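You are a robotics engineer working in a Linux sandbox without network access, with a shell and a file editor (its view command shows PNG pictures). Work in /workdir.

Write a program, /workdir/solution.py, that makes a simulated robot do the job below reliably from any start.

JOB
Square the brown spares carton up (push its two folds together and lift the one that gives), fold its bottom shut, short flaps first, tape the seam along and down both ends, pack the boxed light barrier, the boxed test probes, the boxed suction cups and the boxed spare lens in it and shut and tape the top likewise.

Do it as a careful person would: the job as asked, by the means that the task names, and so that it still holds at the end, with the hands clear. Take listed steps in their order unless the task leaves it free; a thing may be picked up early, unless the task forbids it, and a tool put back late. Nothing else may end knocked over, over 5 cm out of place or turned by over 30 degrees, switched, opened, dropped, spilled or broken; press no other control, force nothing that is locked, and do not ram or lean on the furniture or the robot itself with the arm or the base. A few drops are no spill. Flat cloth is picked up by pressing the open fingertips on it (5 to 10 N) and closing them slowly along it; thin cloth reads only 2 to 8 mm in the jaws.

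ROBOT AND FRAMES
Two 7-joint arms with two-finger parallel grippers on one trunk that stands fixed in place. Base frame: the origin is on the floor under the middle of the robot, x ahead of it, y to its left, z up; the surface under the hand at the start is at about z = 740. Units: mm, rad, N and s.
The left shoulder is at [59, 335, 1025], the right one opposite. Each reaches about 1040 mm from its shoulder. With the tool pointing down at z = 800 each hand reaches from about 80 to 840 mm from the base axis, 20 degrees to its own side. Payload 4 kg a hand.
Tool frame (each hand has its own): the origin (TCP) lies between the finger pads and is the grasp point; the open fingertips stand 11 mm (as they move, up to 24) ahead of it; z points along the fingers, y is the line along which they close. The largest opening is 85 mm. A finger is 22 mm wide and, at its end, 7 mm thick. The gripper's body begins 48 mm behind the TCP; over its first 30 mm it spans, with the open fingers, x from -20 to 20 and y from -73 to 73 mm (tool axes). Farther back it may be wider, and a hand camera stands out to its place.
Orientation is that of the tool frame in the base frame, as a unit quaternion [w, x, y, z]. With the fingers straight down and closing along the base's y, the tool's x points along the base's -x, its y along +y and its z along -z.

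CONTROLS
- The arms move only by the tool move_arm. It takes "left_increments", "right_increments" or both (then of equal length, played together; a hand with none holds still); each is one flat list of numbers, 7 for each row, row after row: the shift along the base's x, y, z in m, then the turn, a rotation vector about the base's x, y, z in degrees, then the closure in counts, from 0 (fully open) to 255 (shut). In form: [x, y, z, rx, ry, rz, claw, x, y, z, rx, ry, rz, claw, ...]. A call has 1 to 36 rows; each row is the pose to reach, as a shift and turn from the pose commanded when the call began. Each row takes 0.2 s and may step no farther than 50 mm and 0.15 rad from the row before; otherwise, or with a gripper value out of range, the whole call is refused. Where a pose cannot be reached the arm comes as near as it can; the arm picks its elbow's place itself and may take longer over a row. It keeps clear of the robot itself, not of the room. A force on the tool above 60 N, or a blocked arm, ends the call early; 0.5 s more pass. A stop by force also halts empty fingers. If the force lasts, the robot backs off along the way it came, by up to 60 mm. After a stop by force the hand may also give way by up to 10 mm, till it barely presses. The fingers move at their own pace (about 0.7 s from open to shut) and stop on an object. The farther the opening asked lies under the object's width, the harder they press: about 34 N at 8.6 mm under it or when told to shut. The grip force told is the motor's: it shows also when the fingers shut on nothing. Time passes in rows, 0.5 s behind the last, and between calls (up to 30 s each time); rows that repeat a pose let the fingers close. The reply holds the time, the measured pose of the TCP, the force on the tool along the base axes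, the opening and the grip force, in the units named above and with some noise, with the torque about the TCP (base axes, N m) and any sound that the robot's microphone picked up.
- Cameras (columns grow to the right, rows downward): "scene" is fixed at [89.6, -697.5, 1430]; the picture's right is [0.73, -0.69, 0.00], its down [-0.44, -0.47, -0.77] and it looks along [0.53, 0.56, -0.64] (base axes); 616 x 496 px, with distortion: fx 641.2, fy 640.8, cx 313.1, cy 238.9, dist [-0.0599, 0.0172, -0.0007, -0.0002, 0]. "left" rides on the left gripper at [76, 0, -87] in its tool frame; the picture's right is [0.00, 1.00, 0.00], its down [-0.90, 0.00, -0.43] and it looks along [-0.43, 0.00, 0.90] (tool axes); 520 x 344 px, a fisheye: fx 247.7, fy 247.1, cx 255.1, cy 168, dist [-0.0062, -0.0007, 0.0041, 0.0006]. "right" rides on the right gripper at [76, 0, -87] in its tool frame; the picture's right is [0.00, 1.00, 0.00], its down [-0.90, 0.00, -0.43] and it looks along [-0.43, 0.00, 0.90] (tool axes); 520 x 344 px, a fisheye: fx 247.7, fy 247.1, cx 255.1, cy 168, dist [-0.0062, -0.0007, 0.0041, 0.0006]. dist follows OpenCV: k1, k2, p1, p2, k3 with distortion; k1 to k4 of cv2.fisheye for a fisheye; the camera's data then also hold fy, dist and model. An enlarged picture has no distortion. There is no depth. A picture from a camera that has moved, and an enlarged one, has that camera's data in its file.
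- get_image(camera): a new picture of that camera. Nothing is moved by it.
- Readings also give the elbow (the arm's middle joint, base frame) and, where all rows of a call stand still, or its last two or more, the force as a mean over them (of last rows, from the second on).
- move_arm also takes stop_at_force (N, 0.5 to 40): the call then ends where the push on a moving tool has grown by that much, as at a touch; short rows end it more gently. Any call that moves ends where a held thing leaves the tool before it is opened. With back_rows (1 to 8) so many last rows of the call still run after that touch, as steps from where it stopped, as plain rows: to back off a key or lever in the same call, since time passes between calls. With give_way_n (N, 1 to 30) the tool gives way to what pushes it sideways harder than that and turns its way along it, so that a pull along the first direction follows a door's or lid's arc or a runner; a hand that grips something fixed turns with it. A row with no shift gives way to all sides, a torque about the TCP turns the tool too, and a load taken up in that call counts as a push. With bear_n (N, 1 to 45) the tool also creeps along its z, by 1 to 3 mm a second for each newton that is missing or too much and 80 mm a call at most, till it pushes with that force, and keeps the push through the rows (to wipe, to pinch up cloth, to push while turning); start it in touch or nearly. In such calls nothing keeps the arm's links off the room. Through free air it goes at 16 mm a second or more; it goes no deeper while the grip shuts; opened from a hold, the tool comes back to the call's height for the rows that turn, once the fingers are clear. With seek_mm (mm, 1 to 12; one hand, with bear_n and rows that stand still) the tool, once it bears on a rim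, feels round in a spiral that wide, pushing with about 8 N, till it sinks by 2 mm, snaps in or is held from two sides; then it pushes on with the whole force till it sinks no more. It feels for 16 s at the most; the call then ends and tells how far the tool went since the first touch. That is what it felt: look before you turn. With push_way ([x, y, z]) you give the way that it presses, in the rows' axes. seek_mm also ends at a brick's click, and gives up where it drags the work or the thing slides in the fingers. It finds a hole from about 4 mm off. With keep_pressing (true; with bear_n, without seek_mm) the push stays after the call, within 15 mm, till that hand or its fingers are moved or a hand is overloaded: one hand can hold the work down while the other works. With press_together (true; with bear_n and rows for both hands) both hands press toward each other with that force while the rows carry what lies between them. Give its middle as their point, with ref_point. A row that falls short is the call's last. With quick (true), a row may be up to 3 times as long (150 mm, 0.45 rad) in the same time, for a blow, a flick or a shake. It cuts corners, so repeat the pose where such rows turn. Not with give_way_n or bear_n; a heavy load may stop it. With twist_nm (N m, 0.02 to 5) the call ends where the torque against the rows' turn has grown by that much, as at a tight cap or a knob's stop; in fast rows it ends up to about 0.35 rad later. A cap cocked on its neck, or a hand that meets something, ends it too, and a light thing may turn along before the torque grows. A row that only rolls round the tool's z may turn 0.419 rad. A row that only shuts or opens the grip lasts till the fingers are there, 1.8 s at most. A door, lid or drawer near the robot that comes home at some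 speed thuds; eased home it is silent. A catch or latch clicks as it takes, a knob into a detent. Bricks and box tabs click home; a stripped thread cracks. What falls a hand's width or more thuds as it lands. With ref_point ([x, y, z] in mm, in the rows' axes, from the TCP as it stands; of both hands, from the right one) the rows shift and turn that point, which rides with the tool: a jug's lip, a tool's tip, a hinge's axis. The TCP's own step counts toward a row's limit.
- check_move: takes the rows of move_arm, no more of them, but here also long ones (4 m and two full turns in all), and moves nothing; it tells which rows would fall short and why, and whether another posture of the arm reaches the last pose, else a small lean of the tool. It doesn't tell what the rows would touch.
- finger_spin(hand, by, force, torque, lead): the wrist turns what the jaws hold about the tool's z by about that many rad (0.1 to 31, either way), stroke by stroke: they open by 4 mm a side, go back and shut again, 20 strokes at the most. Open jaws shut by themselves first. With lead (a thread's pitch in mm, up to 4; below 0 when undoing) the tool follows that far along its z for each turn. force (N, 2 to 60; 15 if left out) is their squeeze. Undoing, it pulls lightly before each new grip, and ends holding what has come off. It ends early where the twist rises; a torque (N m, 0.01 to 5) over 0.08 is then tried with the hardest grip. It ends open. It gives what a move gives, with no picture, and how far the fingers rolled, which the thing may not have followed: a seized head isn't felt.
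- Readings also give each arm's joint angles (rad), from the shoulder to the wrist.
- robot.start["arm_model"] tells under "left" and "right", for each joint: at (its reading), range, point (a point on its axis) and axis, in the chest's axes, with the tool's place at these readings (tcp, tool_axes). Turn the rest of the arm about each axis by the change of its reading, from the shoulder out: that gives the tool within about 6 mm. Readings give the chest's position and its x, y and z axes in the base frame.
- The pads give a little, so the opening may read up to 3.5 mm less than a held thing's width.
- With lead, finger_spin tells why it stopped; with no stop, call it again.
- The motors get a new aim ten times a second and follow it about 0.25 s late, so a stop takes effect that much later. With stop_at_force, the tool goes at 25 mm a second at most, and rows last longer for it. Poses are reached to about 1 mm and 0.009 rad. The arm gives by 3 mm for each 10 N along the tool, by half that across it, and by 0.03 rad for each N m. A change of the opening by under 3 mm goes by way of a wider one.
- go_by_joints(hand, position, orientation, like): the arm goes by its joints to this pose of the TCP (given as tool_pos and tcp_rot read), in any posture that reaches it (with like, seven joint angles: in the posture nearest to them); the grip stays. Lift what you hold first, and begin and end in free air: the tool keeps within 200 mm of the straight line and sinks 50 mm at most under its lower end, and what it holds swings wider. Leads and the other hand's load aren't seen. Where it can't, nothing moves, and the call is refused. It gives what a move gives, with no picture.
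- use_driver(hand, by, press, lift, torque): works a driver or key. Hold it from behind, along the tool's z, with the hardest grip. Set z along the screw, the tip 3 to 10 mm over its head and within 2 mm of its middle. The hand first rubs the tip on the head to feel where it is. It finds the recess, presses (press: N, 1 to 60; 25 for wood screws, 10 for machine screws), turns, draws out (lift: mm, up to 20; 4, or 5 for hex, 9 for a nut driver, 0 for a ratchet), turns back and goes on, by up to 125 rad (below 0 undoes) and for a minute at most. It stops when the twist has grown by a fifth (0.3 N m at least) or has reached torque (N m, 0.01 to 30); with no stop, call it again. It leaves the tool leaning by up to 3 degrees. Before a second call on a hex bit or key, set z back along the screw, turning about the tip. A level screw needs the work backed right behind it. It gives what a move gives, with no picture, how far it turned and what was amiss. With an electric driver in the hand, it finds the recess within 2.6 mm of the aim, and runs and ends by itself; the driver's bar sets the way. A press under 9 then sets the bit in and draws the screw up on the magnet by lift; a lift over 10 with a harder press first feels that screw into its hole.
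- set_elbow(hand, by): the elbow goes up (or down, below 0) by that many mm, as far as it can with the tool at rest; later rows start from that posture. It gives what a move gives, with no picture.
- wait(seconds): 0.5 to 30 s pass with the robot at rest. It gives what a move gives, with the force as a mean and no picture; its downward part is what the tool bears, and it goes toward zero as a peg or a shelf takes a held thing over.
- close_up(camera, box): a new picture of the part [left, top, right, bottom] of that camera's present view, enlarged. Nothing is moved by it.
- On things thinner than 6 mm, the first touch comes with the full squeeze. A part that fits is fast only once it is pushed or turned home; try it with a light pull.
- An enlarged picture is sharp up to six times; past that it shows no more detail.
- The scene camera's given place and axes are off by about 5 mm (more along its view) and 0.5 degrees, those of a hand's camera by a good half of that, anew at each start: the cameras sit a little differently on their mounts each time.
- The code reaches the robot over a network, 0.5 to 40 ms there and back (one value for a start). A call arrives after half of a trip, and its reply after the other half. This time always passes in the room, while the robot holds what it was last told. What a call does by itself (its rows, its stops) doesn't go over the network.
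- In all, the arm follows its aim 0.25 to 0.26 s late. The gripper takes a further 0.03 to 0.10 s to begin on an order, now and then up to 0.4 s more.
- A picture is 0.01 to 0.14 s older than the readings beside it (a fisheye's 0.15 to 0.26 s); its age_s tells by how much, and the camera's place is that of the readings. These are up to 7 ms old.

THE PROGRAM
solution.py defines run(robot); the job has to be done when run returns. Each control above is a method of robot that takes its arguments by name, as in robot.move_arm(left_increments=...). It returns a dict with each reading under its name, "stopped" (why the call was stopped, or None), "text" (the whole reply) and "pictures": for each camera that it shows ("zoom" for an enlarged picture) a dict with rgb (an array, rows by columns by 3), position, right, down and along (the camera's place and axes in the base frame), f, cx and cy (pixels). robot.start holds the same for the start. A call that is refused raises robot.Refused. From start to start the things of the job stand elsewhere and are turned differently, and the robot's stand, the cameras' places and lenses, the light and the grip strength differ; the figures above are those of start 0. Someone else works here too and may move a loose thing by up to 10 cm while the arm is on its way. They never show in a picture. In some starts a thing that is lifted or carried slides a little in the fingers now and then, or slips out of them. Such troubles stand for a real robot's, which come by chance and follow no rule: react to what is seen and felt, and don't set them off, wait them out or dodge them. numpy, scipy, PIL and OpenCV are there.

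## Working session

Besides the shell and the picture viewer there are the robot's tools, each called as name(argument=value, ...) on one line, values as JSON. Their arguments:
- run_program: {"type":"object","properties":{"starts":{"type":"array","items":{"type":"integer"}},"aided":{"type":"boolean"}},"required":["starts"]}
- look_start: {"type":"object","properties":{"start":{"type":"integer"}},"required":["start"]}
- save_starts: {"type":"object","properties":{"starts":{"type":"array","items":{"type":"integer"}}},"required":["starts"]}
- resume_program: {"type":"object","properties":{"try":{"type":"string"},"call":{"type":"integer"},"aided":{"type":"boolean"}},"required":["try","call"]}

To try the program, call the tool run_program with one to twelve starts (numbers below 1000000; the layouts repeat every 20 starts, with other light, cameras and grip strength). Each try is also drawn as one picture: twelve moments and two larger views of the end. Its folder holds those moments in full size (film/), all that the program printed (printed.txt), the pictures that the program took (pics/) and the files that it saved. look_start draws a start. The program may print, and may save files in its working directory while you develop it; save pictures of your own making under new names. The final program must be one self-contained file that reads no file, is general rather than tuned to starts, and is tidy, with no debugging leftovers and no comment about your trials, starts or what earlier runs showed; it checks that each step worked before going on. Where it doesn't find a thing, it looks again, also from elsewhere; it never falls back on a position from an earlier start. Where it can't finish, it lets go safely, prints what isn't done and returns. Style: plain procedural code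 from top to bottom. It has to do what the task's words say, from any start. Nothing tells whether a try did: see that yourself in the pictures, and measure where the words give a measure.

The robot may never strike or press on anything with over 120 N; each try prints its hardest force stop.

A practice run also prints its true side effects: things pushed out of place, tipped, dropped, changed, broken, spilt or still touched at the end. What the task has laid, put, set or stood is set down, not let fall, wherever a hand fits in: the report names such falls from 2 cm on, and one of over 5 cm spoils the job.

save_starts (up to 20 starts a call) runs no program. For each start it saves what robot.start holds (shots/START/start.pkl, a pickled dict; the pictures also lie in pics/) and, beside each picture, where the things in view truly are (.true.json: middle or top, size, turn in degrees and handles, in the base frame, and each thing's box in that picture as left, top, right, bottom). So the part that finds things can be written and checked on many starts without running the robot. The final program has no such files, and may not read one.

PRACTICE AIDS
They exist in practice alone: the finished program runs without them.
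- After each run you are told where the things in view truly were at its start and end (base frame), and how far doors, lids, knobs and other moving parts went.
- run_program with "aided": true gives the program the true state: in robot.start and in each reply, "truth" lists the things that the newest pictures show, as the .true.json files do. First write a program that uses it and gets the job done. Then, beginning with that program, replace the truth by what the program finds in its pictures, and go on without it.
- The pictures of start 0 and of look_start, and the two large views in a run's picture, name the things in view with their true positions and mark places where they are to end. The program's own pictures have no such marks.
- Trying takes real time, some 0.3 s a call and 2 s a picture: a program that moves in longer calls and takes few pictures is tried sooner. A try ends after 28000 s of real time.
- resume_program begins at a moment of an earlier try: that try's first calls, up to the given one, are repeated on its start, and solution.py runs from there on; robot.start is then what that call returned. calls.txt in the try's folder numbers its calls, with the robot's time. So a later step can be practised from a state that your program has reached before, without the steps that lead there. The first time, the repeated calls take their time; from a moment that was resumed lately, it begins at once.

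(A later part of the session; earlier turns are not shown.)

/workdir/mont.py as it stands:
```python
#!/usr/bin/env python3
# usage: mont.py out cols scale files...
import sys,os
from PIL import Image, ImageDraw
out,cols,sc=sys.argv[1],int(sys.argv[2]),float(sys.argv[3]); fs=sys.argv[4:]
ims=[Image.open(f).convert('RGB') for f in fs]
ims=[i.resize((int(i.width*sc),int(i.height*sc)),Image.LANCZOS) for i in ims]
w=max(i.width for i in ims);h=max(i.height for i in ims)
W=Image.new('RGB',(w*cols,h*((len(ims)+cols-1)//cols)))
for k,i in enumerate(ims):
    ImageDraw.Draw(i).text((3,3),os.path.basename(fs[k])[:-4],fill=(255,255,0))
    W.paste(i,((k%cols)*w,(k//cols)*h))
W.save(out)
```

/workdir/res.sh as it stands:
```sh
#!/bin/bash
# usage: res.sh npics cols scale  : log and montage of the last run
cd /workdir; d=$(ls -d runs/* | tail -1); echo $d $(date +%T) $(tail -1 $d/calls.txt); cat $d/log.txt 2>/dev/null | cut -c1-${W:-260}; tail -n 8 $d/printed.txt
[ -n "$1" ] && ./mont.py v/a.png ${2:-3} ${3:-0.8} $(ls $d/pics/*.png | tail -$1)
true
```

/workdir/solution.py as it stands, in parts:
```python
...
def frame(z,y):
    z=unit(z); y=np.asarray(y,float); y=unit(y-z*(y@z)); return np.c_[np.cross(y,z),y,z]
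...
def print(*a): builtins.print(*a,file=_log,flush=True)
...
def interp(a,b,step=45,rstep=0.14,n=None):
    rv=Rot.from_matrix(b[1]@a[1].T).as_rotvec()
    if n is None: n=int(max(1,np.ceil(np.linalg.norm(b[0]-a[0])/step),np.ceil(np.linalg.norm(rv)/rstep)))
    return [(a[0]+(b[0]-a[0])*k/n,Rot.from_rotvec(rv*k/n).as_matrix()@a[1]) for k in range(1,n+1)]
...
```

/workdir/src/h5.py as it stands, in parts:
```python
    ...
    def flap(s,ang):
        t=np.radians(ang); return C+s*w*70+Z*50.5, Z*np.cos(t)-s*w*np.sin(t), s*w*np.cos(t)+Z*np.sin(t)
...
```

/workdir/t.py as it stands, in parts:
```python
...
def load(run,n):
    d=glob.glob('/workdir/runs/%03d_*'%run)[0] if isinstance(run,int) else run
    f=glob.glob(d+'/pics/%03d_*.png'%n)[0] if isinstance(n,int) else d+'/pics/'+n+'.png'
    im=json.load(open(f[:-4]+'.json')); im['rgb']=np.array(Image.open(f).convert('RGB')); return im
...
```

```bash
mkdir -p /workdir/prog && cd /workdir/prog && cat > a_core.py <<'E'
"""Squares the brown spares carton up, tapes its bottom, packs four boxes and tapes its top.

Poses are 4 x 4 matrices in mm. A carton's frame has its origin in the middle of the walls,
y along the seam (to the robot's left), x away from the robot and z up.
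"""

from types import SimpleNamespace

import cv2
import numpy as np
from scipy.optimize import minimize
from scipy.spatial.transform import Rotation

X, Y, Z = np.eye(3)
BASE = np.eye(4)
HANDS = ("left", "right")
TABLE = 740.0

rig = SimpleNamespace(robot=None, reply=None, aim={}, claw={}, sounds=[])


class Failure(Exception):
    """A step did not work."""


# ---------------------------------------------------------------- geometry

def unit(vector):
    vector = np.asarray(vector, float)
    return vector / np.linalg.norm(vector)


def sin(degrees):
    return np.sin(np.radians(degrees))


def cos(degrees):
    return np.cos(np.radians(degrees))


def at(x=0.0, y=0.0, z=0.0):
    pose = np.eye(4)
    pose[:3, 3] = x, y, z
    return pose


def rotated(rotation):
    pose = np.eye(4)
    pose[:3, :3] = rotation
    return pose


def turn(axis, degrees):
    return rotated(cv2.Rodrigues(unit(axis) * np.radians(degrees))[0])


def aimed(fingers, camera):
    """The tool's orientation with the fingers along one direction, the camera toward another."""
    z = unit(fingers)
    x = unit(camera - z * np.dot(camera, z))
    return rotated(np.c_[x, np.cross(z, x), z])


def spot(pose):
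    return pose[:3, 3].copy()


def heading(pose):
    return np.degrees(np.arctan2(pose[1, 0], pose[0, 0]))


def placed(pose, points):
    return np.asarray(points, float) @ pose[:3, :3].T + pose[:3, 3]


def rotation_between(first, second):
    return Rotation.from_matrix(second[:3, :3] @ first[:3, :3].T).as_rotvec()


def blend(first, second, share):
    rotation = Rotation.from_rotvec(share * rotation_between(first, second)).as_matrix()
    return at(*(spot(first) + share * (spot(second) - spot(first)))) @ rotated(rotation @ first[:3, :3])


def sweep(first, last, step):
    return np.linspace(first, last, int(np.ceil(abs(last - first) / step)) + 1)


# ---------------------------------------------------------------- the arms

def measured(hand):
    w, x, y, z = rig.reply[hand + "_tcp_rot"]
    return at(*rig.reply[hand + "_tool_pos"]) @ rotated(Rotation.from_quat([x, y, z, w]).as_matrix())


def force(hand):
    return np.array(rig.reply[hand + "_wrist_force"])


def opening(hand):
    return rig.reply[hand + "_grip_width"]


def set_opening(hand, width):
    """The fingers go to this width (mm) during the hand's next move."""
    rig.claw[hand] = int(np.clip(round(3 * (85 - width)), 0, 255))


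def take_reply(reply):
    rig.reply = reply
    for line in reply["text"].splitlines():
        if line.startswith("heard:"):
            rig.sounds += [sound.strip() for sound in line[6:].split(",")]


def connect(robot):
    rig.robot, rig.reply, rig.sounds = robot, robot.start, []
    for hand in HANDS:
        rig.aim[hand] = measured(hand)
        set_opening(hand, opening(hand))


def rows_between(first, second, step, swing):
    """Rows (a pose for each hand) that lead from one set of poses to another."""
    count = 1
    for hand in second:
        distance = np.linalg.norm(spot(second[hand]) - spot(first[hand]))
        angle = np.linalg.norm(rotation_between(first[hand], second[hand]))
        count = max(count, int(np.ceil(max(distance / step, angle / swing) - 1e-6)))
    return [{hand: blend(first[hand], second[hand], k / count) for hand in second}
            for k in range(1, count + 1)]


def send_rows(rows, options):
    """Plays up to 36 rows and returns how many of them were reached."""
    increments = {}
    for hand in rows[0]:
        start = rig.aim[hand]
        increments[hand + "_increments"] = [
            float(value) for row in rows
            for value in (*(spot(row[hand]) - spot(start)) / 1000,
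                          *np.degrees(rotation_between(start, row[hand])), rig.claw[hand])]
    take_reply(rig.robot.move_arm(**increments, **options))
    stop = rig.reply["stopped"] or "".join(
        line for line in rig.reply["text"].splitlines() if "out of reach" in line)
    for hand in rows[0]:
        rig.aim[hand] = measured(hand) if stop else rows[-1][hand]
    if stop: log('   stop:', stop[:170], 'F', force('left'), force('right'))  #dev
    return (int(stop.split("row ")[1].split()[0].strip(":,")) - 1, stop) if stop else (len(rows), "")


def move(left=None, right=None, frame=BASE, step=45.0, swing=0.14, touch=None):
    """Moves the hands together through poses given in a frame.

    step is the length of a row in mm, one for all poses or one for each. With touch (N) the
    move ends where the hand meets that force; whether it did is returned.
    """
    paths = {hand: np.reshape(poses, (-1, 4, 4))
             for hand, poses in zip(HANDS, (left, right)) if poses is not None}
    count = max(len(path) for path in paths.values())
    rows, last = [], rig.aim
    for index, length in enumerate(np.broadcast_to(step, count)):
        goal = {hand: frame @ path[min(index, len(path) - 1)] for hand, path in paths.items()}
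        rows += rows_between(last, goal, length, swing)
        last = goal
    setbacks = 0
    while rows:
        reached, stop = send_rows(rows[:36], {"stop_at_force": touch} if touch else {})
        rows = rows[reached:]
        if "as much as was asked" in stop:
            return True
        if stop:
            setbacks += 1
            if setbacks > 2 or not ("left the tool" in stop or "out of reach" in stop):
                raise Failure(stop)
            rows = rows_between(rig.aim, rows[0], 45.0, 0.14) + rows[1:]
    return False


def move_one(hand, poses, **options):
    return move(**{hand: poses}, **options)


def grip(hand, width):
    set_opening(hand, width)
    move_one(hand, rig.aim[hand])


def raise_elbow(hand):
    take_reply(rig.robot.set_elbow(hand=hand, by=400))
    if "out of reach" in rig.reply["text"]:
        rig.aim[hand] = measured(hand)


# The left arm's joints with all readings zero; the right arm is its mirror image.
JOINT_POINTS = np.array([[60, 330, 896.5], [60, 335.4, 1024.9], [60, 341.8, 1235.3], [60, 335.4, 1445.6],
                         [60, 329, 1654.1], [60, 328.9, 1760], [60, 328.7, 1927.4]])
JOINT_AXES = np.array([-Z, Y, Z, Y, Z, Y, Z])
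JOINT_LIMITS = np.array([3.054, 2.199, 3.054, 2.531, 3.054, 2.042, 3.054])


def side_of(hand):
    return 1 if hand == "left" else -1


def forward_kinematics(hand, angles):
    """The tool's pose, and each joint's point and axis."""
    side = side_of(hand)
    chain, points, axes = np.eye(4), [], []
    for point, axis, angle in zip(JOINT_POINTS * (1, side, 1), JOINT_AXES * (side, 1, side), angles):
        points.append(placed(chain, point))
        axes.append(chain[:3, :3] @ axis)
        chain = chain @ at(*point) @ turn(axis, np.degrees(angle)) @ at(*-point)
    return chain @ at(60, 328.7 * side, 2069.5) @ turn(Z, 180), np.array(points), np.array(axes)


def joints_after(hand, poses):
    """The joint angles that the arm would have after these poses, were there no limits."""
    angles = np.array(rig.reply[hand + "_joint angles"])
    last = rig.aim
    for pose in poses:
        for row in rows_between(last, {hand: pose}, 40.0, 0.15):
            for _ in range(2):
                tool, points, axes = forward_kinematics(hand, angles)
                error = np.r_[(spot(row[hand]) - spot(tool)) / 300, rotation_between(tool, row[hand])]
                jacobian = np.r_[np.cross(axes, spot(tool) - points).T / 300, axes.T]
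                angles += jacobian.T @ np.linalg.solve(jacobian @ jacobian.T + 0.003 * np.eye(6), error)
        last = {hand: pose}
    return angles


def roll_needed(hand, goal):
    """The roll (degrees) about the fingers that leads to the goal within the last joint's range."""
    start = rig.aim[hand]
    swing = Rotation.align_vectors([goal[:3, 2]], [start[:3, 2]])[0].as_matrix() @ start[:3, :3]
    roll = np.arctan2(goal[:3, 0] @ swing[:, 1], goal[:3, 0] @ swing[:, 0])
    last_joint = joints_after(hand, [at(*spot(goal)) @ rotated(swing)])[6]
    wanted = (last_joint + side_of(hand) * roll + np.pi) % (2 * np.pi) - np.pi
    return np.degrees(side_of(hand) * (wanted - last_joint))


def travel(left=None, right=None, frame=BASE):
    """Takes the hands through free air to any orientation: first a roll, then a straight move."""
    goals = {hand: frame @ pose for hand, pose in zip(HANDS, (left, right)) if pose is not None}
    rolls = {hand: roll_needed(hand, goal) for hand, goal in goals.items()}
    count = int(np.ceil(max(abs(roll) for roll in rolls.values()) / 23))
    if count > 2:
        move(**{hand: [rig.aim[hand] @ turn(Z, roll * k / count) for k in range(1, count + 1)]
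                for hand, roll in rolls.items()}, swing=0.41)
    move(**goals)

E
cat > c_steps.py <<'E'
# ---------------------------------------------------------------- squaring the carton up

def left_on_fold(angle, squeeze):
    """The left fingers' sides against the left fold, leaning away as the carton rises to an angle."""
    lean = np.clip(0.68 * (angle - 45), 0, 34)
    return (at(0, 100 - squeeze + min(angle / 30, 3), 2 + 11 * sin(lean)) @ turn(X, -lean)
            @ at(0, 11, 20) @ aimed(-Z, Y))


def rising_fold(angle, radius=140.0):
    return np.array([0, -100 - radius * cos(angle), 3 + radius * sin(angle)])


def right_on_fold(angle, squeeze):
    """The right fingers' sides against the rising fold; toward the end one finger comes over the roof."""
    depth = np.interp(angle, [0, 45], [7, 10])
    tip = rising_fold(angle) + (-27.5, squeeze - min(angle / 20, 3), -depth)
    return (at(*tip) @ turn(Z, np.interp(angle, [70, 95], [0, 45]))
            @ turn(Y, -np.interp(angle, [45, 70], [0, 24])) @ aimed(-Z, -Y) @ at(11, -27.5, -20))


def square_up(flat):
    """Pushes the folds together, lifts the right one and bends the carton past square so that it stays."""
    floor = flat @ at(0, 70, 0)
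    left, right = left_on_fold(2.4, -20), right_on_fold(2.4, -20)
    for hand in HANDS:
        set_opening(hand, 55)
    travel(at(z=130) @ left, at(z=130) @ right, floor)
    for hand in HANDS:
        raise_elbow(hand)
    move([at(z=15) @ left, left], [at(z=15) @ right, right], floor, step=[45, 8])

    stages = [(2.4, squeeze) for squeeze in (-8, -2, 4, 10, 15, 19, 23, 23, 23)]
    angles = np.r_[np.linspace(2.4, 6, 5)[1:], np.linspace(6, 12, 5)[1:], np.linspace(12, 25, 5)[1:],
                   np.linspace(25, 95, 25)[1:]]
    stages += zip(angles, np.interp(angles, [6, 12, 25, 45, 92], [23, 12, 4, 1.5, 0]))
    move([left_on_fold(*stage) for stage in stages], [right_on_fold(*stage) for stage in stages], floor)
    state('95')  #dev

    if not move(right=at(z=-25) @ right_on_fold(95, 0), frame=floor, touch=6):
        return False
    press = np.linalg.inv(floor) @ at(z=-6) @ rig.aim["right"]
    move(right=press, frame=floor)
    left = left_on_fold(95, 0)
    move([at(0, 25, 10) @ left, at(0, 150, 190) @ left], frame=floor, step=[10, 45])
    state('alone')  #dev
    bend = [rising_fold(angle) for angle in sweep(95, 134, 3.6)]
    back = [rising_fold(angle, np.interp(angle, [80, 100, 134], [147, 142, 140]))
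            for angle in sweep(134, 80, 3.6)]
    path = [at(*(fold - rising_fold(95))) @ press for fold in bend + back]
    move(right=path + [at(0, -45, 45) @ path[-1], at(0, -60, 110) @ path[-1]], frame=floor,
         step=[45] * len(path) + [8, 45])
    return True


# ---------------------------------------------------------------- turning the carton over

def on_end_wall(side, distance):
    """Shut fingertips on the middle of a short wall, the hand tilted toward the robot."""
    along = np.array([0, -side * cos(45), -sin(45)])
    camera = np.array([0, side * sin(45), -cos(45)])
    return turn(Y, -45) @ at(0, side * distance, 0) @ aimed(along, camera) @ at(11, 0, -11)


def tumble(carton, goal, grasp):
    """Takes the carton between the hands and tips it a quarter turn away from the robot.

    carton and goal are upright frames in its middle before and after; grasp is the point
    between the hands, in the first of them.
    """
    def hands(poses, distance):
        return [[pose @ at(*grasp) @ on_end_wall(side, distance) for pose in poses] for side in (1, -1)]

    for hand in HANDS:
        set_opening(hand, 0)
    travel(*[path[0] for path in hands([at(z=max(960 - spot(carton)[2], 90)) @ carton], 150)])
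    for hand in HANDS:
        raise_elbow(hand)
    move(*hands([carton], 130))
    move(*hands([carton], 97), step=4)
    state('squeezed')  #dev
    squeeze = (force("left") - force("right")) @ carton[:3, 1] / 2
    if squeeze < 3:
        move(*hands([carton], 130), step=10)
        return False
    lifted, over = [at(z=905 - spot(pose)[2]) @ pose for pose in (carton, goal)]
    path = [lifted] + [blend(lifted, over, share) @ turn(Y, 90 * share) for share in sweep(0, 1, 1 / 15)[1:]]
    path += [at(z=12) @ goal @ turn(Y, 90), at(z=-2) @ goal @ turn(Y, 90)]
    move(*hands(path, 97), step=[15] + [45] * 15 + [15, 5])
    state('down')  #dev
    left, right = hands([path[-1]], 120)
    up_left, up_right = hands([path[-1], at(z=1060 - spot(goal)[2]) @ path[-1]], 150)
    move(left + up_left, right + up_right, step=[5, 30, 45])
    return True


# ---------------------------------------------------------------- folding the flaps

LID = 53.5


def short_flap(side, angle):
    """A frame on a short flap's hinge: z along the flap, y toward the robot's left while it stands."""
    return at(0, side * 100, 46.5) @ turn(X, side * angle)


def long_flap(side, angle):
    """A frame on the hinge of the far (side 1) or near (side -1) long flap: z along the flap."""
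    return at(side * 70, 0, 50.5) @ turn(Y, -side * angle)


def from_left(tilt):
    return aimed((0, -sin(tilt), -cos(tilt)), Y)


def left_on_short(angle, gap=0.0):
    edge = 11 * np.clip((angle + 5) / 20, 0, 1)
    return at(*placed(short_flap(1, angle), (22, 3 + gap, 40))) @ from_left(70) @ at(-edge, 0, -24)


def right_on_short(angle, gap=0.0):
    """The open right hand astride the right short flap, its outer finger on the flap."""
    return at(*placed(short_flap(-1, angle), (-20, -3 - gap, 56))) @ aimed(-Z, X) @ at(0, -42.5, -11)


def left_pinching(angle, gap=0.0):
    return long_flap(1, angle) @ at(1.5, 92, 54) @ aimed((0, -1, -0.15), -Z) @ at(z=-gap)


def right_on_long(angle, gap=0.0):
    radius = np.interp(angle, [0, 100], [60, 42])
    return (at(*placed(long_flap(-1, angle), (-3 - gap, -25, radius))) @ aimed(-Z, X)
            @ at(-11 * np.clip((90 - angle) / 20, -1, 1), 0, -11))


def left_on_long(angle, gap=0.0):
    """The half-open left hand with its far finger on the far flap; it ends astride the seam."""
    radius = np.interp(angle, [20, 97], [58, 42])
    return at(*placed(long_flap(1, angle), (3 + gap, 75, radius)) - 28 * X) @ from_left(55) @ at(-11, 0, -20)


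def fold_flaps(carton):
    """Folds the short flaps, then the long ones, and leaves the left hand holding them down."""
    set_opening("left", 0)
    set_opening("right", 85)
    left, right = left_on_short(0, 25), right_on_short(0, 20)
    travel(at(0, 30, 110) @ left, at(z=70) @ right, carton)
    for hand in HANDS:
        raise_elbow(hand)
    stages = [(angle, min(angle, 40)) for angle in sweep(0, 93, 7)]
    stages += [(93, angle) for angle in sweep(40, 95, 7)[1:]]
    move([left] + [left_on_short(angle) for angle, _ in stages],
         [right] + [right_on_short(angle) for _, angle in stages], carton, step=[30] + [9] * len(stages))
    state('shorts')  #dev

    move([at(0, 10, 25) @ left_on_short(93), at(0, 70, 35) @ left_on_short(93)], frame=carton, step=[10, 30])
    set_opening("left", 50)
    move([left_pinching(0, 70), left_pinching(0, 30), left_pinching(0)], frame=carton, step=[45, 30, 10])
    grip("left", 0)
    state('pinched')  #dev
    move([left_pinching(angle) for angle in sweep(0, 58, 6)[1:]], frame=carton)
    state('58')  #dev

    near = right_on_long(0, 20)
    path = [at(z=95) @ right_on_short(95), at(z=40) @ near, near]
    path += [right_on_long(angle) for angle in sweep(0, 100, 6)]
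    move(right=path, frame=carton, step=[25, 45, 45] + [8] * (len(path) - 3))
    state('near')  #dev

    move([left_pinching(angle) for angle in (52, 46, 40, 34)], frame=carton)
    grip("left", 28)
    move(left_pinching(32, 60), frame=carton, step=12)
    set_opening("left", 55)
    path = [at(z=50) @ left_pinching(32, 60), at(z=30) @ left_on_long(20, 20), left_on_long(20, 20)]
    path += [left_on_long(angle) for angle in sweep(20, 97, 6)] + [at(z=-7) @ left_on_long(97)]
    move(path, frame=carton, step=[45] * 3 + [8] * (len(path) - 3))
    state('shut')  #dev
    move(right=[at(z=30) @ right_on_long(100), at(0, -90, 170) @ right_on_long(100)], frame=carton, step=[10, 45])
    state('held')  #dev


# ---------------------------------------------------------------- taping

# The gun's frame: x from the handle to the roller, y to the blade's side, z up as it lies.
ROLLER = np.array([141.5, -50.5, 0])
GUN_GRASP = at(-55, -17, 2) @ aimed((sin(42), 0, -cos(42)), -X)


def take_gun(gun):
    grasp = gun @ GUN_GRASP
    set_opening("right", 52)
    travel(right=at(z=150) @ grasp)
    raise_elbow("right")
    move(right=[at(z=25) @ grasp, grasp], step=[45, 10])
    grip("right", 0)
    move(right=[at(z=40) @ grasp, at(z=250) @ grasp], step=[10, 45])
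    state('gun up', 'right')  #dev


def return_gun(gun):
    grasp = gun @ GUN_GRASP
    move(right=[at(z=250) @ grasp, at(z=25) @ grasp], step=[45, 30])
    move(right=at(z=-8) @ grasp, step=5, touch=5)
    grip("right", 52)
    move(right=[at(z=40) @ rig.aim["right"], at(z=230) @ rig.aim["right"]], step=[15, 45])
    state('gun back')  #dev


def rolling(along, height, lean):
    """The tool's pose with the roller's axle at a place on the seam's plane; a positive lean trails."""
    upright = rotated(np.c_[-Z, -Y, -X])
    return at(0, along, height) @ turn(X, lean) @ upright @ at(*-ROLLER) @ GUN_GRASP


def tape(carton):
    """Runs one strip up the right end, along the seam and down the left end, and cuts it."""
    move(right=[rolling(-190, 90, 45), rolling(-135, 0, 45)], frame=carton)
    move(right=rolling(-105, 0, 45), frame=carton, step=5)
    state('wall', 'right')  #dev
    path = [rolling(-108, 50, 45)]
    for angle in sweep(0, 90, 7):
        radius = np.interp(angle, [0, 30, 90], [7, 12, 12])
        path.append(rolling(-103 - radius * cos(angle), LID + radius * sin(angle), 45 - angle * 2 / 3))
    path += [rolling(-97, LID + 7, -15)]
    move(right=path + [rolling(15, LID + 7, -10)], frame=carton, step=[5] * len(path) + [9])
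    state('middle', 'right')  #dev

    hold = left_on_long(97)
    steady = at(40, -15, LID) @ turn(Z, -40) @ from_left(55) @ at(-11, 0, -20)
    waiting = at(150, 130, LID + 50) @ turn(Z, -40) @ from_left(55) @ at(-11, 0, -20)
    move([at(z=20) @ hold, at(40, 70, 40) @ hold, waiting], frame=carton, step=[8, 30, 45])
    state('left off')  #dev
    move(right=rolling(92, LID + 7, -30), frame=carton, step=9)
    state('end')  #dev
    move([at(z=25) @ steady, at(z=-12) @ steady], frame=carton, step=[45, 7])
    state('steady', 'left')  #dev
    mark('steady', carton=carton)  #dev

    path = []
    for angle in sweep(0, 90, 7):
        radius = np.interp(angle, [0, 30, 60, 90], [8, 11, 10, 5])
        path.append(rolling(103 + radius * sin(angle), LID + radius * cos(angle), -35 - angle * 17 / 90))
    move(right=path + [rolling(107, 0, -52)], frame=carton, step=5)
    state('last wall', 'right')  #dev
    for lean in (-40, -30, -20, -10, 0):
        blade = 25 * cos(lean) + 11.5 * sin(lean)
        move(right=rolling(103 + max(blade, 12) - 5, 0, lean), frame=carton, step=5, swing=0.06)
        state('cut %d' % lean)  #dev
        if "snap" in rig.sounds:
            break
    move(right=[at(0, 30, 10) @ np.linalg.inv(carton) @ rig.aim["right"], rolling(160, 130, -20)], frame=carton, step=[8, 30])
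    state('off', 'right')  #dev
    move([at(z=25) @ steady, at(0, 100, 150) @ waiting], frame=carton, step=[8, 45])
    state('free')  #dev

E
cat > z_dev.py <<'E'
import pickle, glob, builtins, time
np.set_printoptions(precision=1, suppress=True, linewidth=220)
_log = open('log.txt', 'w')
dev = SimpleNamespace(n=0, truth=None, pics=True, box=None, heard=0)
def log(*a): builtins.print(*a, file=_log, flush=True)
class Counted:
    def __init__(s, r): s.r = r; s.Refused = r.Refused; s.start = r.start
    def __getattr__(s, k):
        def f(**kw):
            dev.n += 1
            r = getattr(s.r, k)(**kw)
            if r.get('truth'): dev.truth = r['truth']
            return r
        return f
def tr(name):
    for t in dev.truth or []:
        if t['name'] in (name, 'brown spares carton ' + name, 'boxed ' + name): return t
def state(tag, cam=None):
    s = ''
    if dev.pics:
        if cam: rig.robot.get_image(camera=cam)
        if dev.box: rig.robot.close_up(camera='scene', box=dev.box)
        else: rig.robot.get_image(camera='scene')
        c = tr('brown spares carton') or {}
        ab = lambda n: ''.join(w[0] for w in n[20:].replace(' flap', '').split())
        s = '%s %s %s %s' % ([int(v) for v in c.get('centre', [])], c.get('yaw'), c.get('tilt'), ' '.join(sorted('%s=%g' % (ab(t['name']), t['now']) for t in dev.truth or [] if 'now' in t and 'carton' in t['name'])))
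    snd = rig.sounds[dev.heard:]; dev.heard = len(rig.sounds)
    log('%-9s t%.0f #%d' % (tag, rig.reply['clock'], dev.n), s, 'F', force('left'), force('right'), 'w %.0f %.0f' % (opening('left'), opening('right')), {k: snd.count(k) for k in set(snd)} or '')
def joints(tag=''):
    log('   q', tag, *[np.array(rig.reply[h + '_joint angles']) for h in HANDS])
def mark(name, **extra):
    log('MARK', name, 'call', dev.n)
    pickle.dump(dict(n=dev.n, aim=rig.aim, claw=rig.claw, r={k: v for k, v in rig.reply.items() if k != 'pictures'}, extra=extra), open(name + '.pkl', 'wb'))
def resume(robot, run, name):
    d = pickle.load(open(glob.glob('/workdir/runs/%03d_*' % run)[0] + '/' + name + '.pkl', 'rb'))
    rig.robot = Counted(robot); dev.n = d['n']; rig.aim = d['aim']; rig.claw = d['claw']; rig.reply = d['r']
    old = {h: measured(h) for h in HANDS}; take_reply(rig.robot.wait(seconds=0.5))
    for h in HANDS:
        dp = spot(measured(h)) - spot(old[h])
        if np.abs(dp).max() > 2: log('resync', h, dp); rig.aim[h] = at(*dp) @ rig.aim[h]
    return d['extra']
def true_carton(near, z):
    "near: +1 if the front wall is the near one"
    c = tr('brown spares carton'); yaw = (c['yaw'] + 45 - 15) % 90 - 45 + 15
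    th = (tr('left wall') or {'now': 88})['now']
    K = at(c['centre'][0], c['centre'][1], z) @ turn(Z, yaw) @ at(near * 71.5, -70 * cos(th), 0)
    log('   true carton', spot(K), yaw, th); return K
E
cat > x1.py <<'E'
def overhead(carton, height):
    set_opening("right", 85)
    travel(right=at(-35, 0, height - spot(carton)[2]) @ aimed(-Z, X), frame=carton)
    state('look', 'right')
def run(robot):
    connect(Counted(robot)); dev.box = [200, 40, 520, 298]
    flat = at(453, -171, 740) @ turn(Z, 11) @ at(0, -70, 0)
    assert square_up(flat); joints()
    overhead(flat @ at(0, 50, 0), 1020)
    t = tr('brown spares carton'); th = tr('left wall')['now']
    K = at(*t['centre'][:2], 743) @ turn(Z, t['yaw'] + 90) @ at(0, -70 * cos(th), 70 * sin(th)); log(spot(K))
    goal = at(450, -190, 861.5) @ turn(Z, 18)
    mark('lying', K=K, goal=goal)
    assert tumble(K, goal, (0, 0, 5)); joints()
    overhead(goal, 1120)
    K = true_carton(1, 861.5); mark('standing', K=K)
    fold_flaps(K); joints()
    K = true_carton(1, 861.5); mark('held', K=K)
    gun = at(439, -566, 769) @ turn(Z, 10)
    take_gun(gun); joints(); mark('gun', K=K, gun=gun)
    tape(K); joints()
    return_gun(gun); mark('taped', K=K, gun=gun)
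E
cd /workdir; cat > mk.sh <<'E'
#!/bin/bash
# usage: mk.sh file...   -> concatenates prog/ files into solution.py
cd /workdir/prog; cat "$@" > ../solution.py; python3 -m py_compile ../solution.py
E
./mk.sh a_core.py c_steps.py z_dev.py x1.py
cat > /tmp/chk.py <<'E'
import os; os.chdir('/tmp')
exec(open('/workdir/solution.py').read())
import pickle
d=pickle.load(open('/workdir/shots/4/start.pkl','rb')); rig.reply=d
for h in HANDS:
    print(np.round(forward_kinematics(h,d[h+'_joint angles'])[0]-measured(h),2)[:3]); rig.aim[h]=measured(h)
    print(roll_needed(h,at(450,100*side_of(h),900)@aimed(-Z,X)))
print(right_on_short(90)); print(placed(right_on_short(90),(0,42.5,11)))
print(rolling(0,0,45)); print(placed(rolling(0,0,45)@np.linalg.inv(GUN_GRASP),(-153,-17,0)))
E
python3 /tmp/chk.py
```

```text
[[ 0.   0.   0.   0.2]
 [ 0.  -0.  -0.  -0.3]
 [-0.  -0.   0.   0.1]]
-179.99999999999997
[[ 0.  -0.  -0.  -0.1]
 [-0.  -0.  -0.   0.2]
 [ 0.  -0.   0.  -0.5]]
180.0
[[  1.    0.    0.  -20. ]
 [  0.   -1.    0.   -1.5]
 [  0.    0.   -1.   60.5]
 [  0.    0.    0.    1. ]]
[-20.  -44.   49.5]
[[   0.7    0.     0.7   -2. ]
 [  -0.5   -0.7    0.5 -162.6]
 [   0.5   -0.7   -0.5  115.3]
 [   0.     0.     0.     1. ]]
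[   0.  -231.9  184.6]
```

run_program(starts=[4], aided=true)

```text
start 4: the program crashed; ended at 62 s after 29 calls; force stops 0; side effects: none; picture: runs/034_start4/film.png
truly, at the start (base frame, mm): brown spares carton middle [453.0, -171.0, 742.0], turned -79.0 degrees; boxed light barrier middle [315.0, 10.0, 756.0], turned -53.0 degrees; brown spares carton inside top [409.0, -180.0, 813.0], turned -79.0 degrees; boxed test probes middle [457.0, 158.0, 753.0], turned 103.0 degrees; boxed suction cups middle [507.0, 37.0, 757.0], turned -11.0 degrees; boxed spare lens middle [637.0, 83.0, 760.0], turned -53.0 degrees; brown spares carton back wall middle [479.0, -309.0, 751.0], turned to 178.0 degrees (shut 90.0, open 0.0); brown spares carton back top flap middle [564.0, -292.0, 751.0], turned to 0.0 degrees (shut 90.0, open 0.0); brown spares carton back bottom flap middle [394.0, -325.0, 751.0], turned to 0.0 degrees (shut 90.0, open 0.0); brown spares carton left wall middle [447.0, -142.0, 748.0], turned to 2.0 degrees (shut 90.0, open 0.0); brown spares carton front top flap middle [537.0, -155.0, 742.0], turned to 0.0 degrees (shut 90.0, open 0.0); brown spares carton left top flap middle [528.0, -126.0, 748.0], turned to 0.0 degrees (shut 90.0, open 0.0); brown spares carton front bottom flap middle [368.0, -188.0, 742.0], turned to 0.0 degrees (shut 90.0, open 0.0); brown spares carton left bottom flap middle [366.0, -157.0, 748.0], turned to 0.0 degrees (shut 90.0, open 0.0); leaflet middle [764.0, -337.0, 873.0], turned -87.0 degrees; cream tape roll middle [330.0, 260.0, 764.0], turned -90.0 degrees
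truly, at the end (base frame, mm): brown spares carton middle [380.0, -204.0, 861.0], turned -72.0 degrees; boxed light barrier middle [315.0, 11.0, 756.0], turned -53.0 degrees; brown spares carton inside top [449.0, -182.0, 906.0], turned -72.0 degrees; boxed test probes middle [457.0, 158.0, 753.0], turned 103.0 degrees; boxed suction cups middle [507.0, 37.0, 757.0], turned -11.0 degrees; boxed spare lens middle [637.0, 83.0, 760.0], turned -53.0 degrees; brown spares carton right wall middle [483.0, -286.0, 861.0], turned to 83.1 degrees (shut 90.0, open 0.0); brown spares carton left wall middle [419.0, -93.0, 861.0], turned to 83.1 degrees (shut 90.0, open 0.0); brown spares carton left bottom flap middle [419.0, -93.0, 944.0], turned to 0.4 degrees (shut 90.0, open 0.0); brown spares carton right bottom flap middle [483.0, -286.0, 944.0], turned to -0.0 degrees (shut 90.0, open 0.0); brown spares carton right top flap middle [483.0, -286.0, 779.0], turned to -0.0 degrees (shut 90.0, open 0.0); brown spares carton left top flap middle [419.0, -93.0, 779.0], turned to 0.0 degrees (shut 90.0, open 0.0); brown spares carton back wall middle [521.0, -175.0, 861.0], turned to 96.9 degrees (shut 90.0, open 0.0); brown spares carton front bottom flap middle [381.0, -204.0, 948.0], turned to 0.2 degrees (shut 90.0, open 0.0); brown spares carton back bottom flap middle [521.0, -175.0, 948.0], turned to 0.0 degrees (shut 90.0, open 0.0); brown spares carton back top flap middle [521.0, -175.0, 775.0], turned to 0.6 degrees (shut 90.0, open 0.0)
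truly, parts that move: brown spares carton back wall turns from 90 (shut) to 0 (open) degrees: 178 at the start, 82.1 to 178 on the way, 96.9 at the end; brown spares carton back top flap turns from 90 (shut) to 0 (open) degrees: 0 at the start, 0 to 0.6 on the way, 0.6 at the end; brown spares carton back bottom flap turns from 90 (shut) to 0 (open) degrees: 0 at the start, 0 to 0 on the way, 0 at the end; brown spares carton left wall turns from 90 (shut) to 0 (open) degrees: 2 at the start, 2 to 97.9 on the way, 83.1 at the end; brown spares carton front top flap turns from 90 (shut) to 0 (open) degrees: 0 at the start, 0 to 2.9 on the way, 2.9 at the end; brown spares carton left top flap turns from 90 (shut) to 0 (open) degrees: 0 at the start, 0 to 0 on the way, 0 at the end; brown spares carton front bottom flap turns from 90 (shut) to 0 (open) degrees: 0 at the start, 0 to 0.2 on the way, 0.2 at the end; brown spares carton left bottom flap turns from 90 (shut) to 0 (open) degrees: 0 at the start, 0 to 0.4 on the way, 0.4 at the end
Traceback (most recent call last):
  File "solution.py", line 567, in run
    assert tumble(K, goal, (0, 0, 5)); joints()
           ~~~~~~^^^^^^^^^^^^^^^^^^^^
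  File "solution.py", line 344, in tumble
    move(left + up_left, right + up_right, step=[5, 30, 45])
    ~~~~^^^^^^^^^^^^^^^^^^^^^^^^^^^^^^^^^^^^^^^^^^^^^^^^^^^^
  File "solution.py", line 175, in move
    raise Failure(stop)
<run_path>.Failure: right hand out of reach, approached as far as the arm can: row 1 (row 1: joint 6 at its end (1 is at the shoulder); short by 22.0 mm and 0.017 rad)
```

```bash
cd /workdir && ./res.sh
```

```text
runs/034_start4 05:15:42 29 62.1 s move_arm
95        t24 #8 [450, -169, 748] -80.0 3 bb=0 bt=0 bw=82.5 fb=0.2 ft=0.4 lb=0 lt=0 lw=97.5 rb=-0 rw=97.5 F [-1.7  4.1  9.3] [ 0.7 -2.   0.8] w 56 56 
   stop: stopped in row 1 (right hand): the force on the tool changed by as much as was asked; the commanded pose now lies on the row's line, as far along as the tool got F [-1.1  1.6  0.1] [ 1.1 -1.1  1.4]
alone     t28 #12 [452, -168, 742] -80.0 0 bb=0 bt=0 bw=85.4 fb=0.2 ft=0.8 lb=0 lt=0 lw=94.6 rb=-0 rw=94.6 F [ 0.2  0.4 -1.1] [-2.1 -0.5  7.6] w 55 56 
   q  [-0.5  0.4 -0.9  2.1 -0.5  0.5 -1.7] [-0.3  0.2  0.1  1.8 -0.5  1.   0. ]
look      t40 #17 [455, -156, 742] -82.0 0 bb=0 bt=0 bw=104.4 lb=0.4 lt=0 lw=75.6 rb=-0 rt=-0 rw=75.6 F [-0.1  0.9 -0.2] [-0.4  1.3 -0.1] w 55 85 
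[ 457.4 -173.2  810.8]
MARK lying call 17
squeezed  t52 #24 [457, -156, 742] -82.0 0 bb=0 bt=0 bw=106.3 ft=0.8 lb=0.4 lt=0 lw=73.8 rb=-0 rt=-0 rw=73.8 F [-4.5 22.4  5.4] [  2.7 -23.2   2.1] w 0 0 
down      t58 #26 [380, -206, 861] -72.0 90 bb=0 bt=0 bw=96.7 ft=2.9 lb=0.4 lt=0 lw=83.4 rb=-0 rt=-0 rw=83.3 F [-9.4 27.9  4. ] [  9.7 -29.2   6. ] w 0 0 
   stop: right hand out of reach, approached as far as the arm can: row 7 (row 7: joint 6 at its end (1 is at the shoulder); short by 33.0 mm and 0.0 rad) F [-0.1 -0.8  0.6] [-1.   1.   0.2]
   stop: right hand out of reach, approached as far as the arm can: row 1 (row 1: joint 6 at its end (1 is at the shoulder); short by 28.0 mm and 0.017 rad) F [0.2 0.4 0.1] [-0.4  0.1 -0.1]
   stop: right hand out of reach, approached as far as the arm can: row 1 (row 1: joint 6 at its end (1 is at the shoulder); short by 22.0 mm and 0.017 rad) F [-0.1  0.  -0.7] [ 1.5 -0.6 -0.3]
    assert tumble(K, goal, (0, 0, 5)); joints()
           ~~~~~~^^^^^^^^^^^^^^^^^^^^
  File "solution.py", line 344, in tumble
    move(left + up_left, right + up_right, step=[5, 30, 45])
    ~~~~^^^^^^^^^^^^^^^^^^^^^^^^^^^^^^^^^^^^^^^^^^^^^^^^^^^^
  File "solution.py", line 175, in move
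    raise Failure(stop)
<run_path>.Failure: right hand out of reach, approached as far as the arm can: row 1 (row 1: joint 6 at its end (1 is at the shoulder); short by 22.0 mm and 0.017 rad)
```

```bash
cd /workdir && python3 - <<'E'
import re
p='prog/c_steps.py'; s=open(p).read()
s=s.replace("return turn(Y, -45) @ at(0, side * distance, 0)","return turn(Y, -50) @ at(0, side * distance, 0)")
s=s.replace("move(*hands([carton], 97), step=4)","move(*hands([carton], 100), step=4)").replace("move(*hands(path, 97), step","move(*hands(path, 100), step")
s=s.replace("""    up_left, up_right = hands([path[-1], at(z=1060 - spot(goal)[2]) @ path[-1]], 150)
    move(left + up_left, right + up_right, step=[5, 30, 45])""","""    away = hands([path[-1], at(z=1060 - spot(goal)[2]) @ goal @ turn(Y, 40)], 150)
    move(left + away[0], right + away[1], step=[5, 30, 45])""")
open(p,'w').write(s)
p='prog/x1.py'; s=open(p).read()
a=s.index("    connect("); b=s.index("    assert tumble")
s=s[:a]+"    e = resume(robot, 34, 'lying'); K, goal = e['K'], e['goal']; dev.box = [200, 40, 520, 298]\n"+s[b:]
open('prog/x2.py','w').write(s)
E
./mk.sh a_core.py c_steps.py z_dev.py x2.py
```

```text
(no output)
```

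resume_program(try="034_start4", call=17, aided=true)

```text
start 4: the program crashed; ended at 50 s after 11 calls; force stops 0; side effects: sp carton back bottom is still touched; picture: runs/035_start4/film.png
truly, at the start (base frame, mm): brown spares carton middle [453.0, -171.0, 742.0], turned -79.0 degrees; boxed light barrier middle [315.0, 10.0, 756.0], turned -53.0 degrees; brown spares carton inside top [409.0, -180.0, 813.0], turned -79.0 degrees; boxed test probes middle [457.0, 158.0, 753.0], turned 103.0 degrees; boxed suction cups middle [507.0, 37.0, 757.0], turned -11.0 degrees; boxed spare lens middle [637.0, 83.0, 760.0], turned -53.0 degrees; brown spares carton back wall middle [479.0, -309.0, 751.0], turned to 178.0 degrees (shut 90.0, open 0.0); brown spares carton back top flap middle [564.0, -292.0, 751.0], turned to 0.0 degrees (shut 90.0, open 0.0); brown spares carton back bottom flap middle [394.0, -325.0, 751.0], turned to 0.0 degrees (shut 90.0, open 0.0); brown spares carton left wall middle [447.0, -142.0, 748.0], turned to 2.0 degrees (shut 90.0, open 0.0); brown spares carton front top flap middle [537.0, -155.0, 742.0], turned to 0.0 degrees (shut 90.0, open 0.0); brown spares carton left top flap middle [528.0, -126.0, 748.0], turned to 0.0 degrees (shut 90.0, open 0.0); brown spares carton front bottom flap middle [368.0, -188.0, 742.0], turned to 0.0 degrees (shut 90.0, open 0.0); brown spares carton left bottom flap middle [366.0, -157.0, 748.0], turned to 0.0 degrees (shut 90.0, open 0.0); leaflet middle [764.0, -337.0, 873.0], turned -87.0 degrees; cream tape roll middle [330.0, 260.0, 764.0], turned -90.0 degrees
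truly, at the end (base frame, mm): brown spares carton middle [492.0, -77.0, 760.0], turned -59.0 degrees; boxed light barrier middle [315.0, 21.0, 756.0], turned -49.0 degrees; brown spares carton inside top [448.0, -107.0, 825.0], turned -59.0 degrees; boxed test probes middle [457.0, 158.0, 753.0], turned 103.0 degrees; boxed suction cups middle [502.0, 68.0, 757.0], turned 21.0 degrees; boxed spare lens middle [637.0, 83.0, 760.0], turned -53.0 degrees; brown spares carton left wall middle [471.0, -49.0, 793.0], turned to 23.5 degrees (shut 90.0, open 0.0); brown spares carton right bottom flap middle [504.0, -263.0, 770.0], turned to 0.0 degrees (shut 90.0, open 0.0); brown spares carton left bottom flap middle [400.0, -91.0, 782.0], turned to 0.1 degrees (shut 90.0, open 0.0); brown spares carton back bottom flap middle [480.0, -237.0, 801.0], turned to 1.5 degrees (shut 90.0, open 0.0); brown spares carton left top flap middle [541.0, -8.0, 803.0], turned to 0.8 degrees (shut 90.0, open 0.0); brown spares carton front bottom flap middle [419.0, -121.0, 750.0], turned to 1.4 degrees (shut 90.0, open 0.0); brown spares carton front top flap middle [566.0, -34.0, 772.0], turned to 0.5 degrees (shut 90.0, open 0.0); brown spares carton right wall middle [575.0, -222.0, 780.0], turned to 23.5 degrees (shut 90.0, open 0.0); brown spares carton back wall middle [553.0, -194.0, 813.0], turned to 156.5 degrees (shut 90.0, open 0.0); brown spares carton right top flap middle [645.0, -180.0, 792.0], turned to 1.4 degrees (shut 90.0, open 0.0)
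truly, parts that move: brown spares carton back wall turns from 90 (shut) to 0 (open) degrees: 178 at the start, 71.3 to 178 on the way, 156.5 at the end; brown spares carton back top flap turns from 90 (shut) to 0 (open) degrees: 0 at the start, -0.9 to 0 on the way, -0.6 at the end; brown spares carton back bottom flap turns from 90 (shut) to 0 (open) degrees: 0 at the start, 0 to 2.1 on the way, 1.5 at the end; brown spares carton left wall turns from 90 (shut) to 0 (open) degrees: 2 at the start, 2 to 108.7 on the way, 23.5 at the end; brown spares carton front top flap turns from 90 (shut) to 0 (open) degrees: 0 at the start, 0 to 4.8 on the way, 0.5 at the end; brown spares carton left top flap turns from 90 (shut) to 0 (open) degrees: 0 at the start, 0 to 3.1 on the way, 0.8 at the end; brown spares carton front bottom flap turns from 90 (shut) to 0 (open) degrees: 0 at the start, 0 to 1.4 on the way, 1.4 at the end; brown spares carton left bottom flap turns from 90 (shut) to 0 (open) degrees: 0 at the start, 0 to 0.7 on the way, 0.1 at the end
Traceback (most recent call last):
  File "solution.py", line 560, in run
    assert tumble(K, goal, (0, 0, 5)); joints()
           ~~~~~~^^^^^^^^^^^^^^^^^^^^
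AssertionError
```

```bash
cd /workdir && ./res.sh
```

```text
runs/035_start4 05:18:19 28 50.4 s move_arm
resync left [  26.9 -122.3 -189.2]
resync right [  0.5  58.4 -31.6]
   stop: stopped in row 4 (right hand): the held thing left the tool; the commanded pose is now the measured one F [ 1.   5.1 -3.1] [ 1.3 -2.   1.1]
   stop: stopped in row 3 (right hand): the held thing left the tool; the commanded pose is now the measured one F [ 0.6  1.5 -2.9] [ 0.2 -1.6  1.1]
squeezed  t49 #27 [493, -76, 760] -59.0 8 bb=1.5 bt=-0.6 bw=158.7 fb=1.3 ft=0.5 lb=0.1 lt=0.8 lw=21.3 rb=-0.1 F [ 0.5 -0.5  1.4] [-0.5 -0.7  1.1] w 0 0 
  File "<frozen runpy>", line 203, in _run_module_as_main
  File "<frozen runpy>", line 88, in _run_code
  File "solution.py", line 560, in run
    assert tumble(K, goal, (0, 0, 5)); joints()
           ~~~~~~^^^^^^^^^^^^^^^^^^^^
AssertionError
```

```bash
cd /workdir && cat runs/034_start4/calls.txt | head -32 | tr '\n' '|'; echo; cat runs/034_start4/log.txt | grep MARK; head -3 runs/035_start4/calls.txt
```

```text
1 5.0 s move_arm|2 7.2 s move_arm|3 9.6 s set_elbow|4 11.9 s set_elbow|5 13.4 s move_arm|6 21.1 s move_arm|7 23.5 s move_arm|8 23.5 s close_up|9 24.7 s move_arm|10 25.4 s move_arm|11 28.3 s move_arm|12 28.3 s close_up|13 36.8 s move_arm|14 37.7 s move_arm|15 39.7 s move_arm|16 39.7 s get_image|17 39.7 s close_up|18 41.4 s move_arm|19 43.9 s move_arm|20 46.7 s set_elbow|21 47.9 s set_elbow|22 49.3 s move_arm|23 51.6 s move_arm|24 51.6 s close_up|25 58.0 s move_arm|26 58.0 s close_up|27 60.6 s move_arm|28 61.4 s move_arm|29 62.1 s move_arm|
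MARK lying call 17
1 5.0 s move_arm
2 7.2 s move_arm
3 9.6 s set_elbow
```

```bash
cd /workdir && cat runs/035_start4/calls.txt | head -32 | tr '\n' '|'
```

```text
1 5.0 s move_arm|2 7.2 s move_arm|3 9.6 s set_elbow|4 11.9 s set_elbow|5 14.2 s move_arm|6 21.9 s move_arm|7 24.3 s move_arm|8 24.3 s close_up|9 25.6 s move_arm|10 27.0 s move_arm|11 28.0 s move_arm|12 28.0 s close_up|13 29.4 s move_arm|14 30.3 s move_arm|15 32.7 s move_arm|16 32.7 s get_image|17 32.8 s close_up|18 33.8 s wait|19 35.8 s move_arm|20 37.0 s move_arm|21 38.1 s move_arm|22 40.9 s move_arm|23 42.4 s set_elbow|24 43.7 s set_elbow|25 46.3 s move_arm|26 49.2 s move_arm|27 49.2 s close_up|28 50.4 s move_arm|
```

```bash
cd /workdir && python3 - <<'E'
p='prog/c_steps.py'; s=open(p).read()
s=s.replace("""    left = left_on_fold(95, 0)
    move(""","""    left = left_on_fold(95, 0)
    set_opening("left", 62)
    move(""")
s=s.replace("""    move(right=path + [at(0, -45, 45) @ path[-1], at(0, -60, 110) @ path[-1]], frame=floor,
         step=[45] * len(path) + [8, 45])
""","""    move(right=path, frame=floor)
    set_opening("right", 62)
    move(right=[at(0, -45, 45) @ path[-1], at(0, -60, 110) @ path[-1]], frame=floor, step=[10, 45])
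""")
s=s.replace("""    move([at(z=20) @ hold, at(40, 70, 40) @ hold, waiting], frame=carton, step=[8, 30, 45])
""","""    set_opening("left", 60)
    move([at(z=20) @ hold, at(40, 70, 40) @ hold, waiting], frame=carton, step=[8, 30, 45])
""")
s=s.replace("""    move([at(z=25) @ steady, at(0, 100, 150) @ waiting]""","""    set_opening("left", 66)
    move([at(z=25) @ steady, at(0, 100, 150) @ waiting]""")
open(p,'w').write(s)
p='prog/x1.py'; s=open(p).read()
s=s.replace("dev.box = [200, 40, 520, 298]","dev.box = [200, 40, 520, 298] if abs(robot.start['left_tool_pos'][1] - 81) < 3 else None")
open(p,'w').write(s)
E
cat > res.sh <<'E'
#!/bin/bash
# usage: res.sh [run] [npics cols scale]  : log and montage of a run (default the last)
cd /workdir; d=$(ls -d runs/* | tail -${B:-1} | head -1); [ -n "$R" ] && d=$(ls -d runs/$(printf %03d $R)_*)
echo $d $(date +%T) $(tail -1 $d/calls.txt); cat $d/log.txt 2>/dev/null | tail -n ${T:-200} | cut -c1-${W:-230}; tail -n 3 $d/printed.txt | cut -c1-300
[ -n "$1" ] && ./mont.py v/a.png ${2:-3} ${3:-0.8} $(ls $d/pics/*.png | tail -$1)
true
E
./mk.sh a_core.py c_steps.py z_dev.py x1.py
```

```text
(no output)
```

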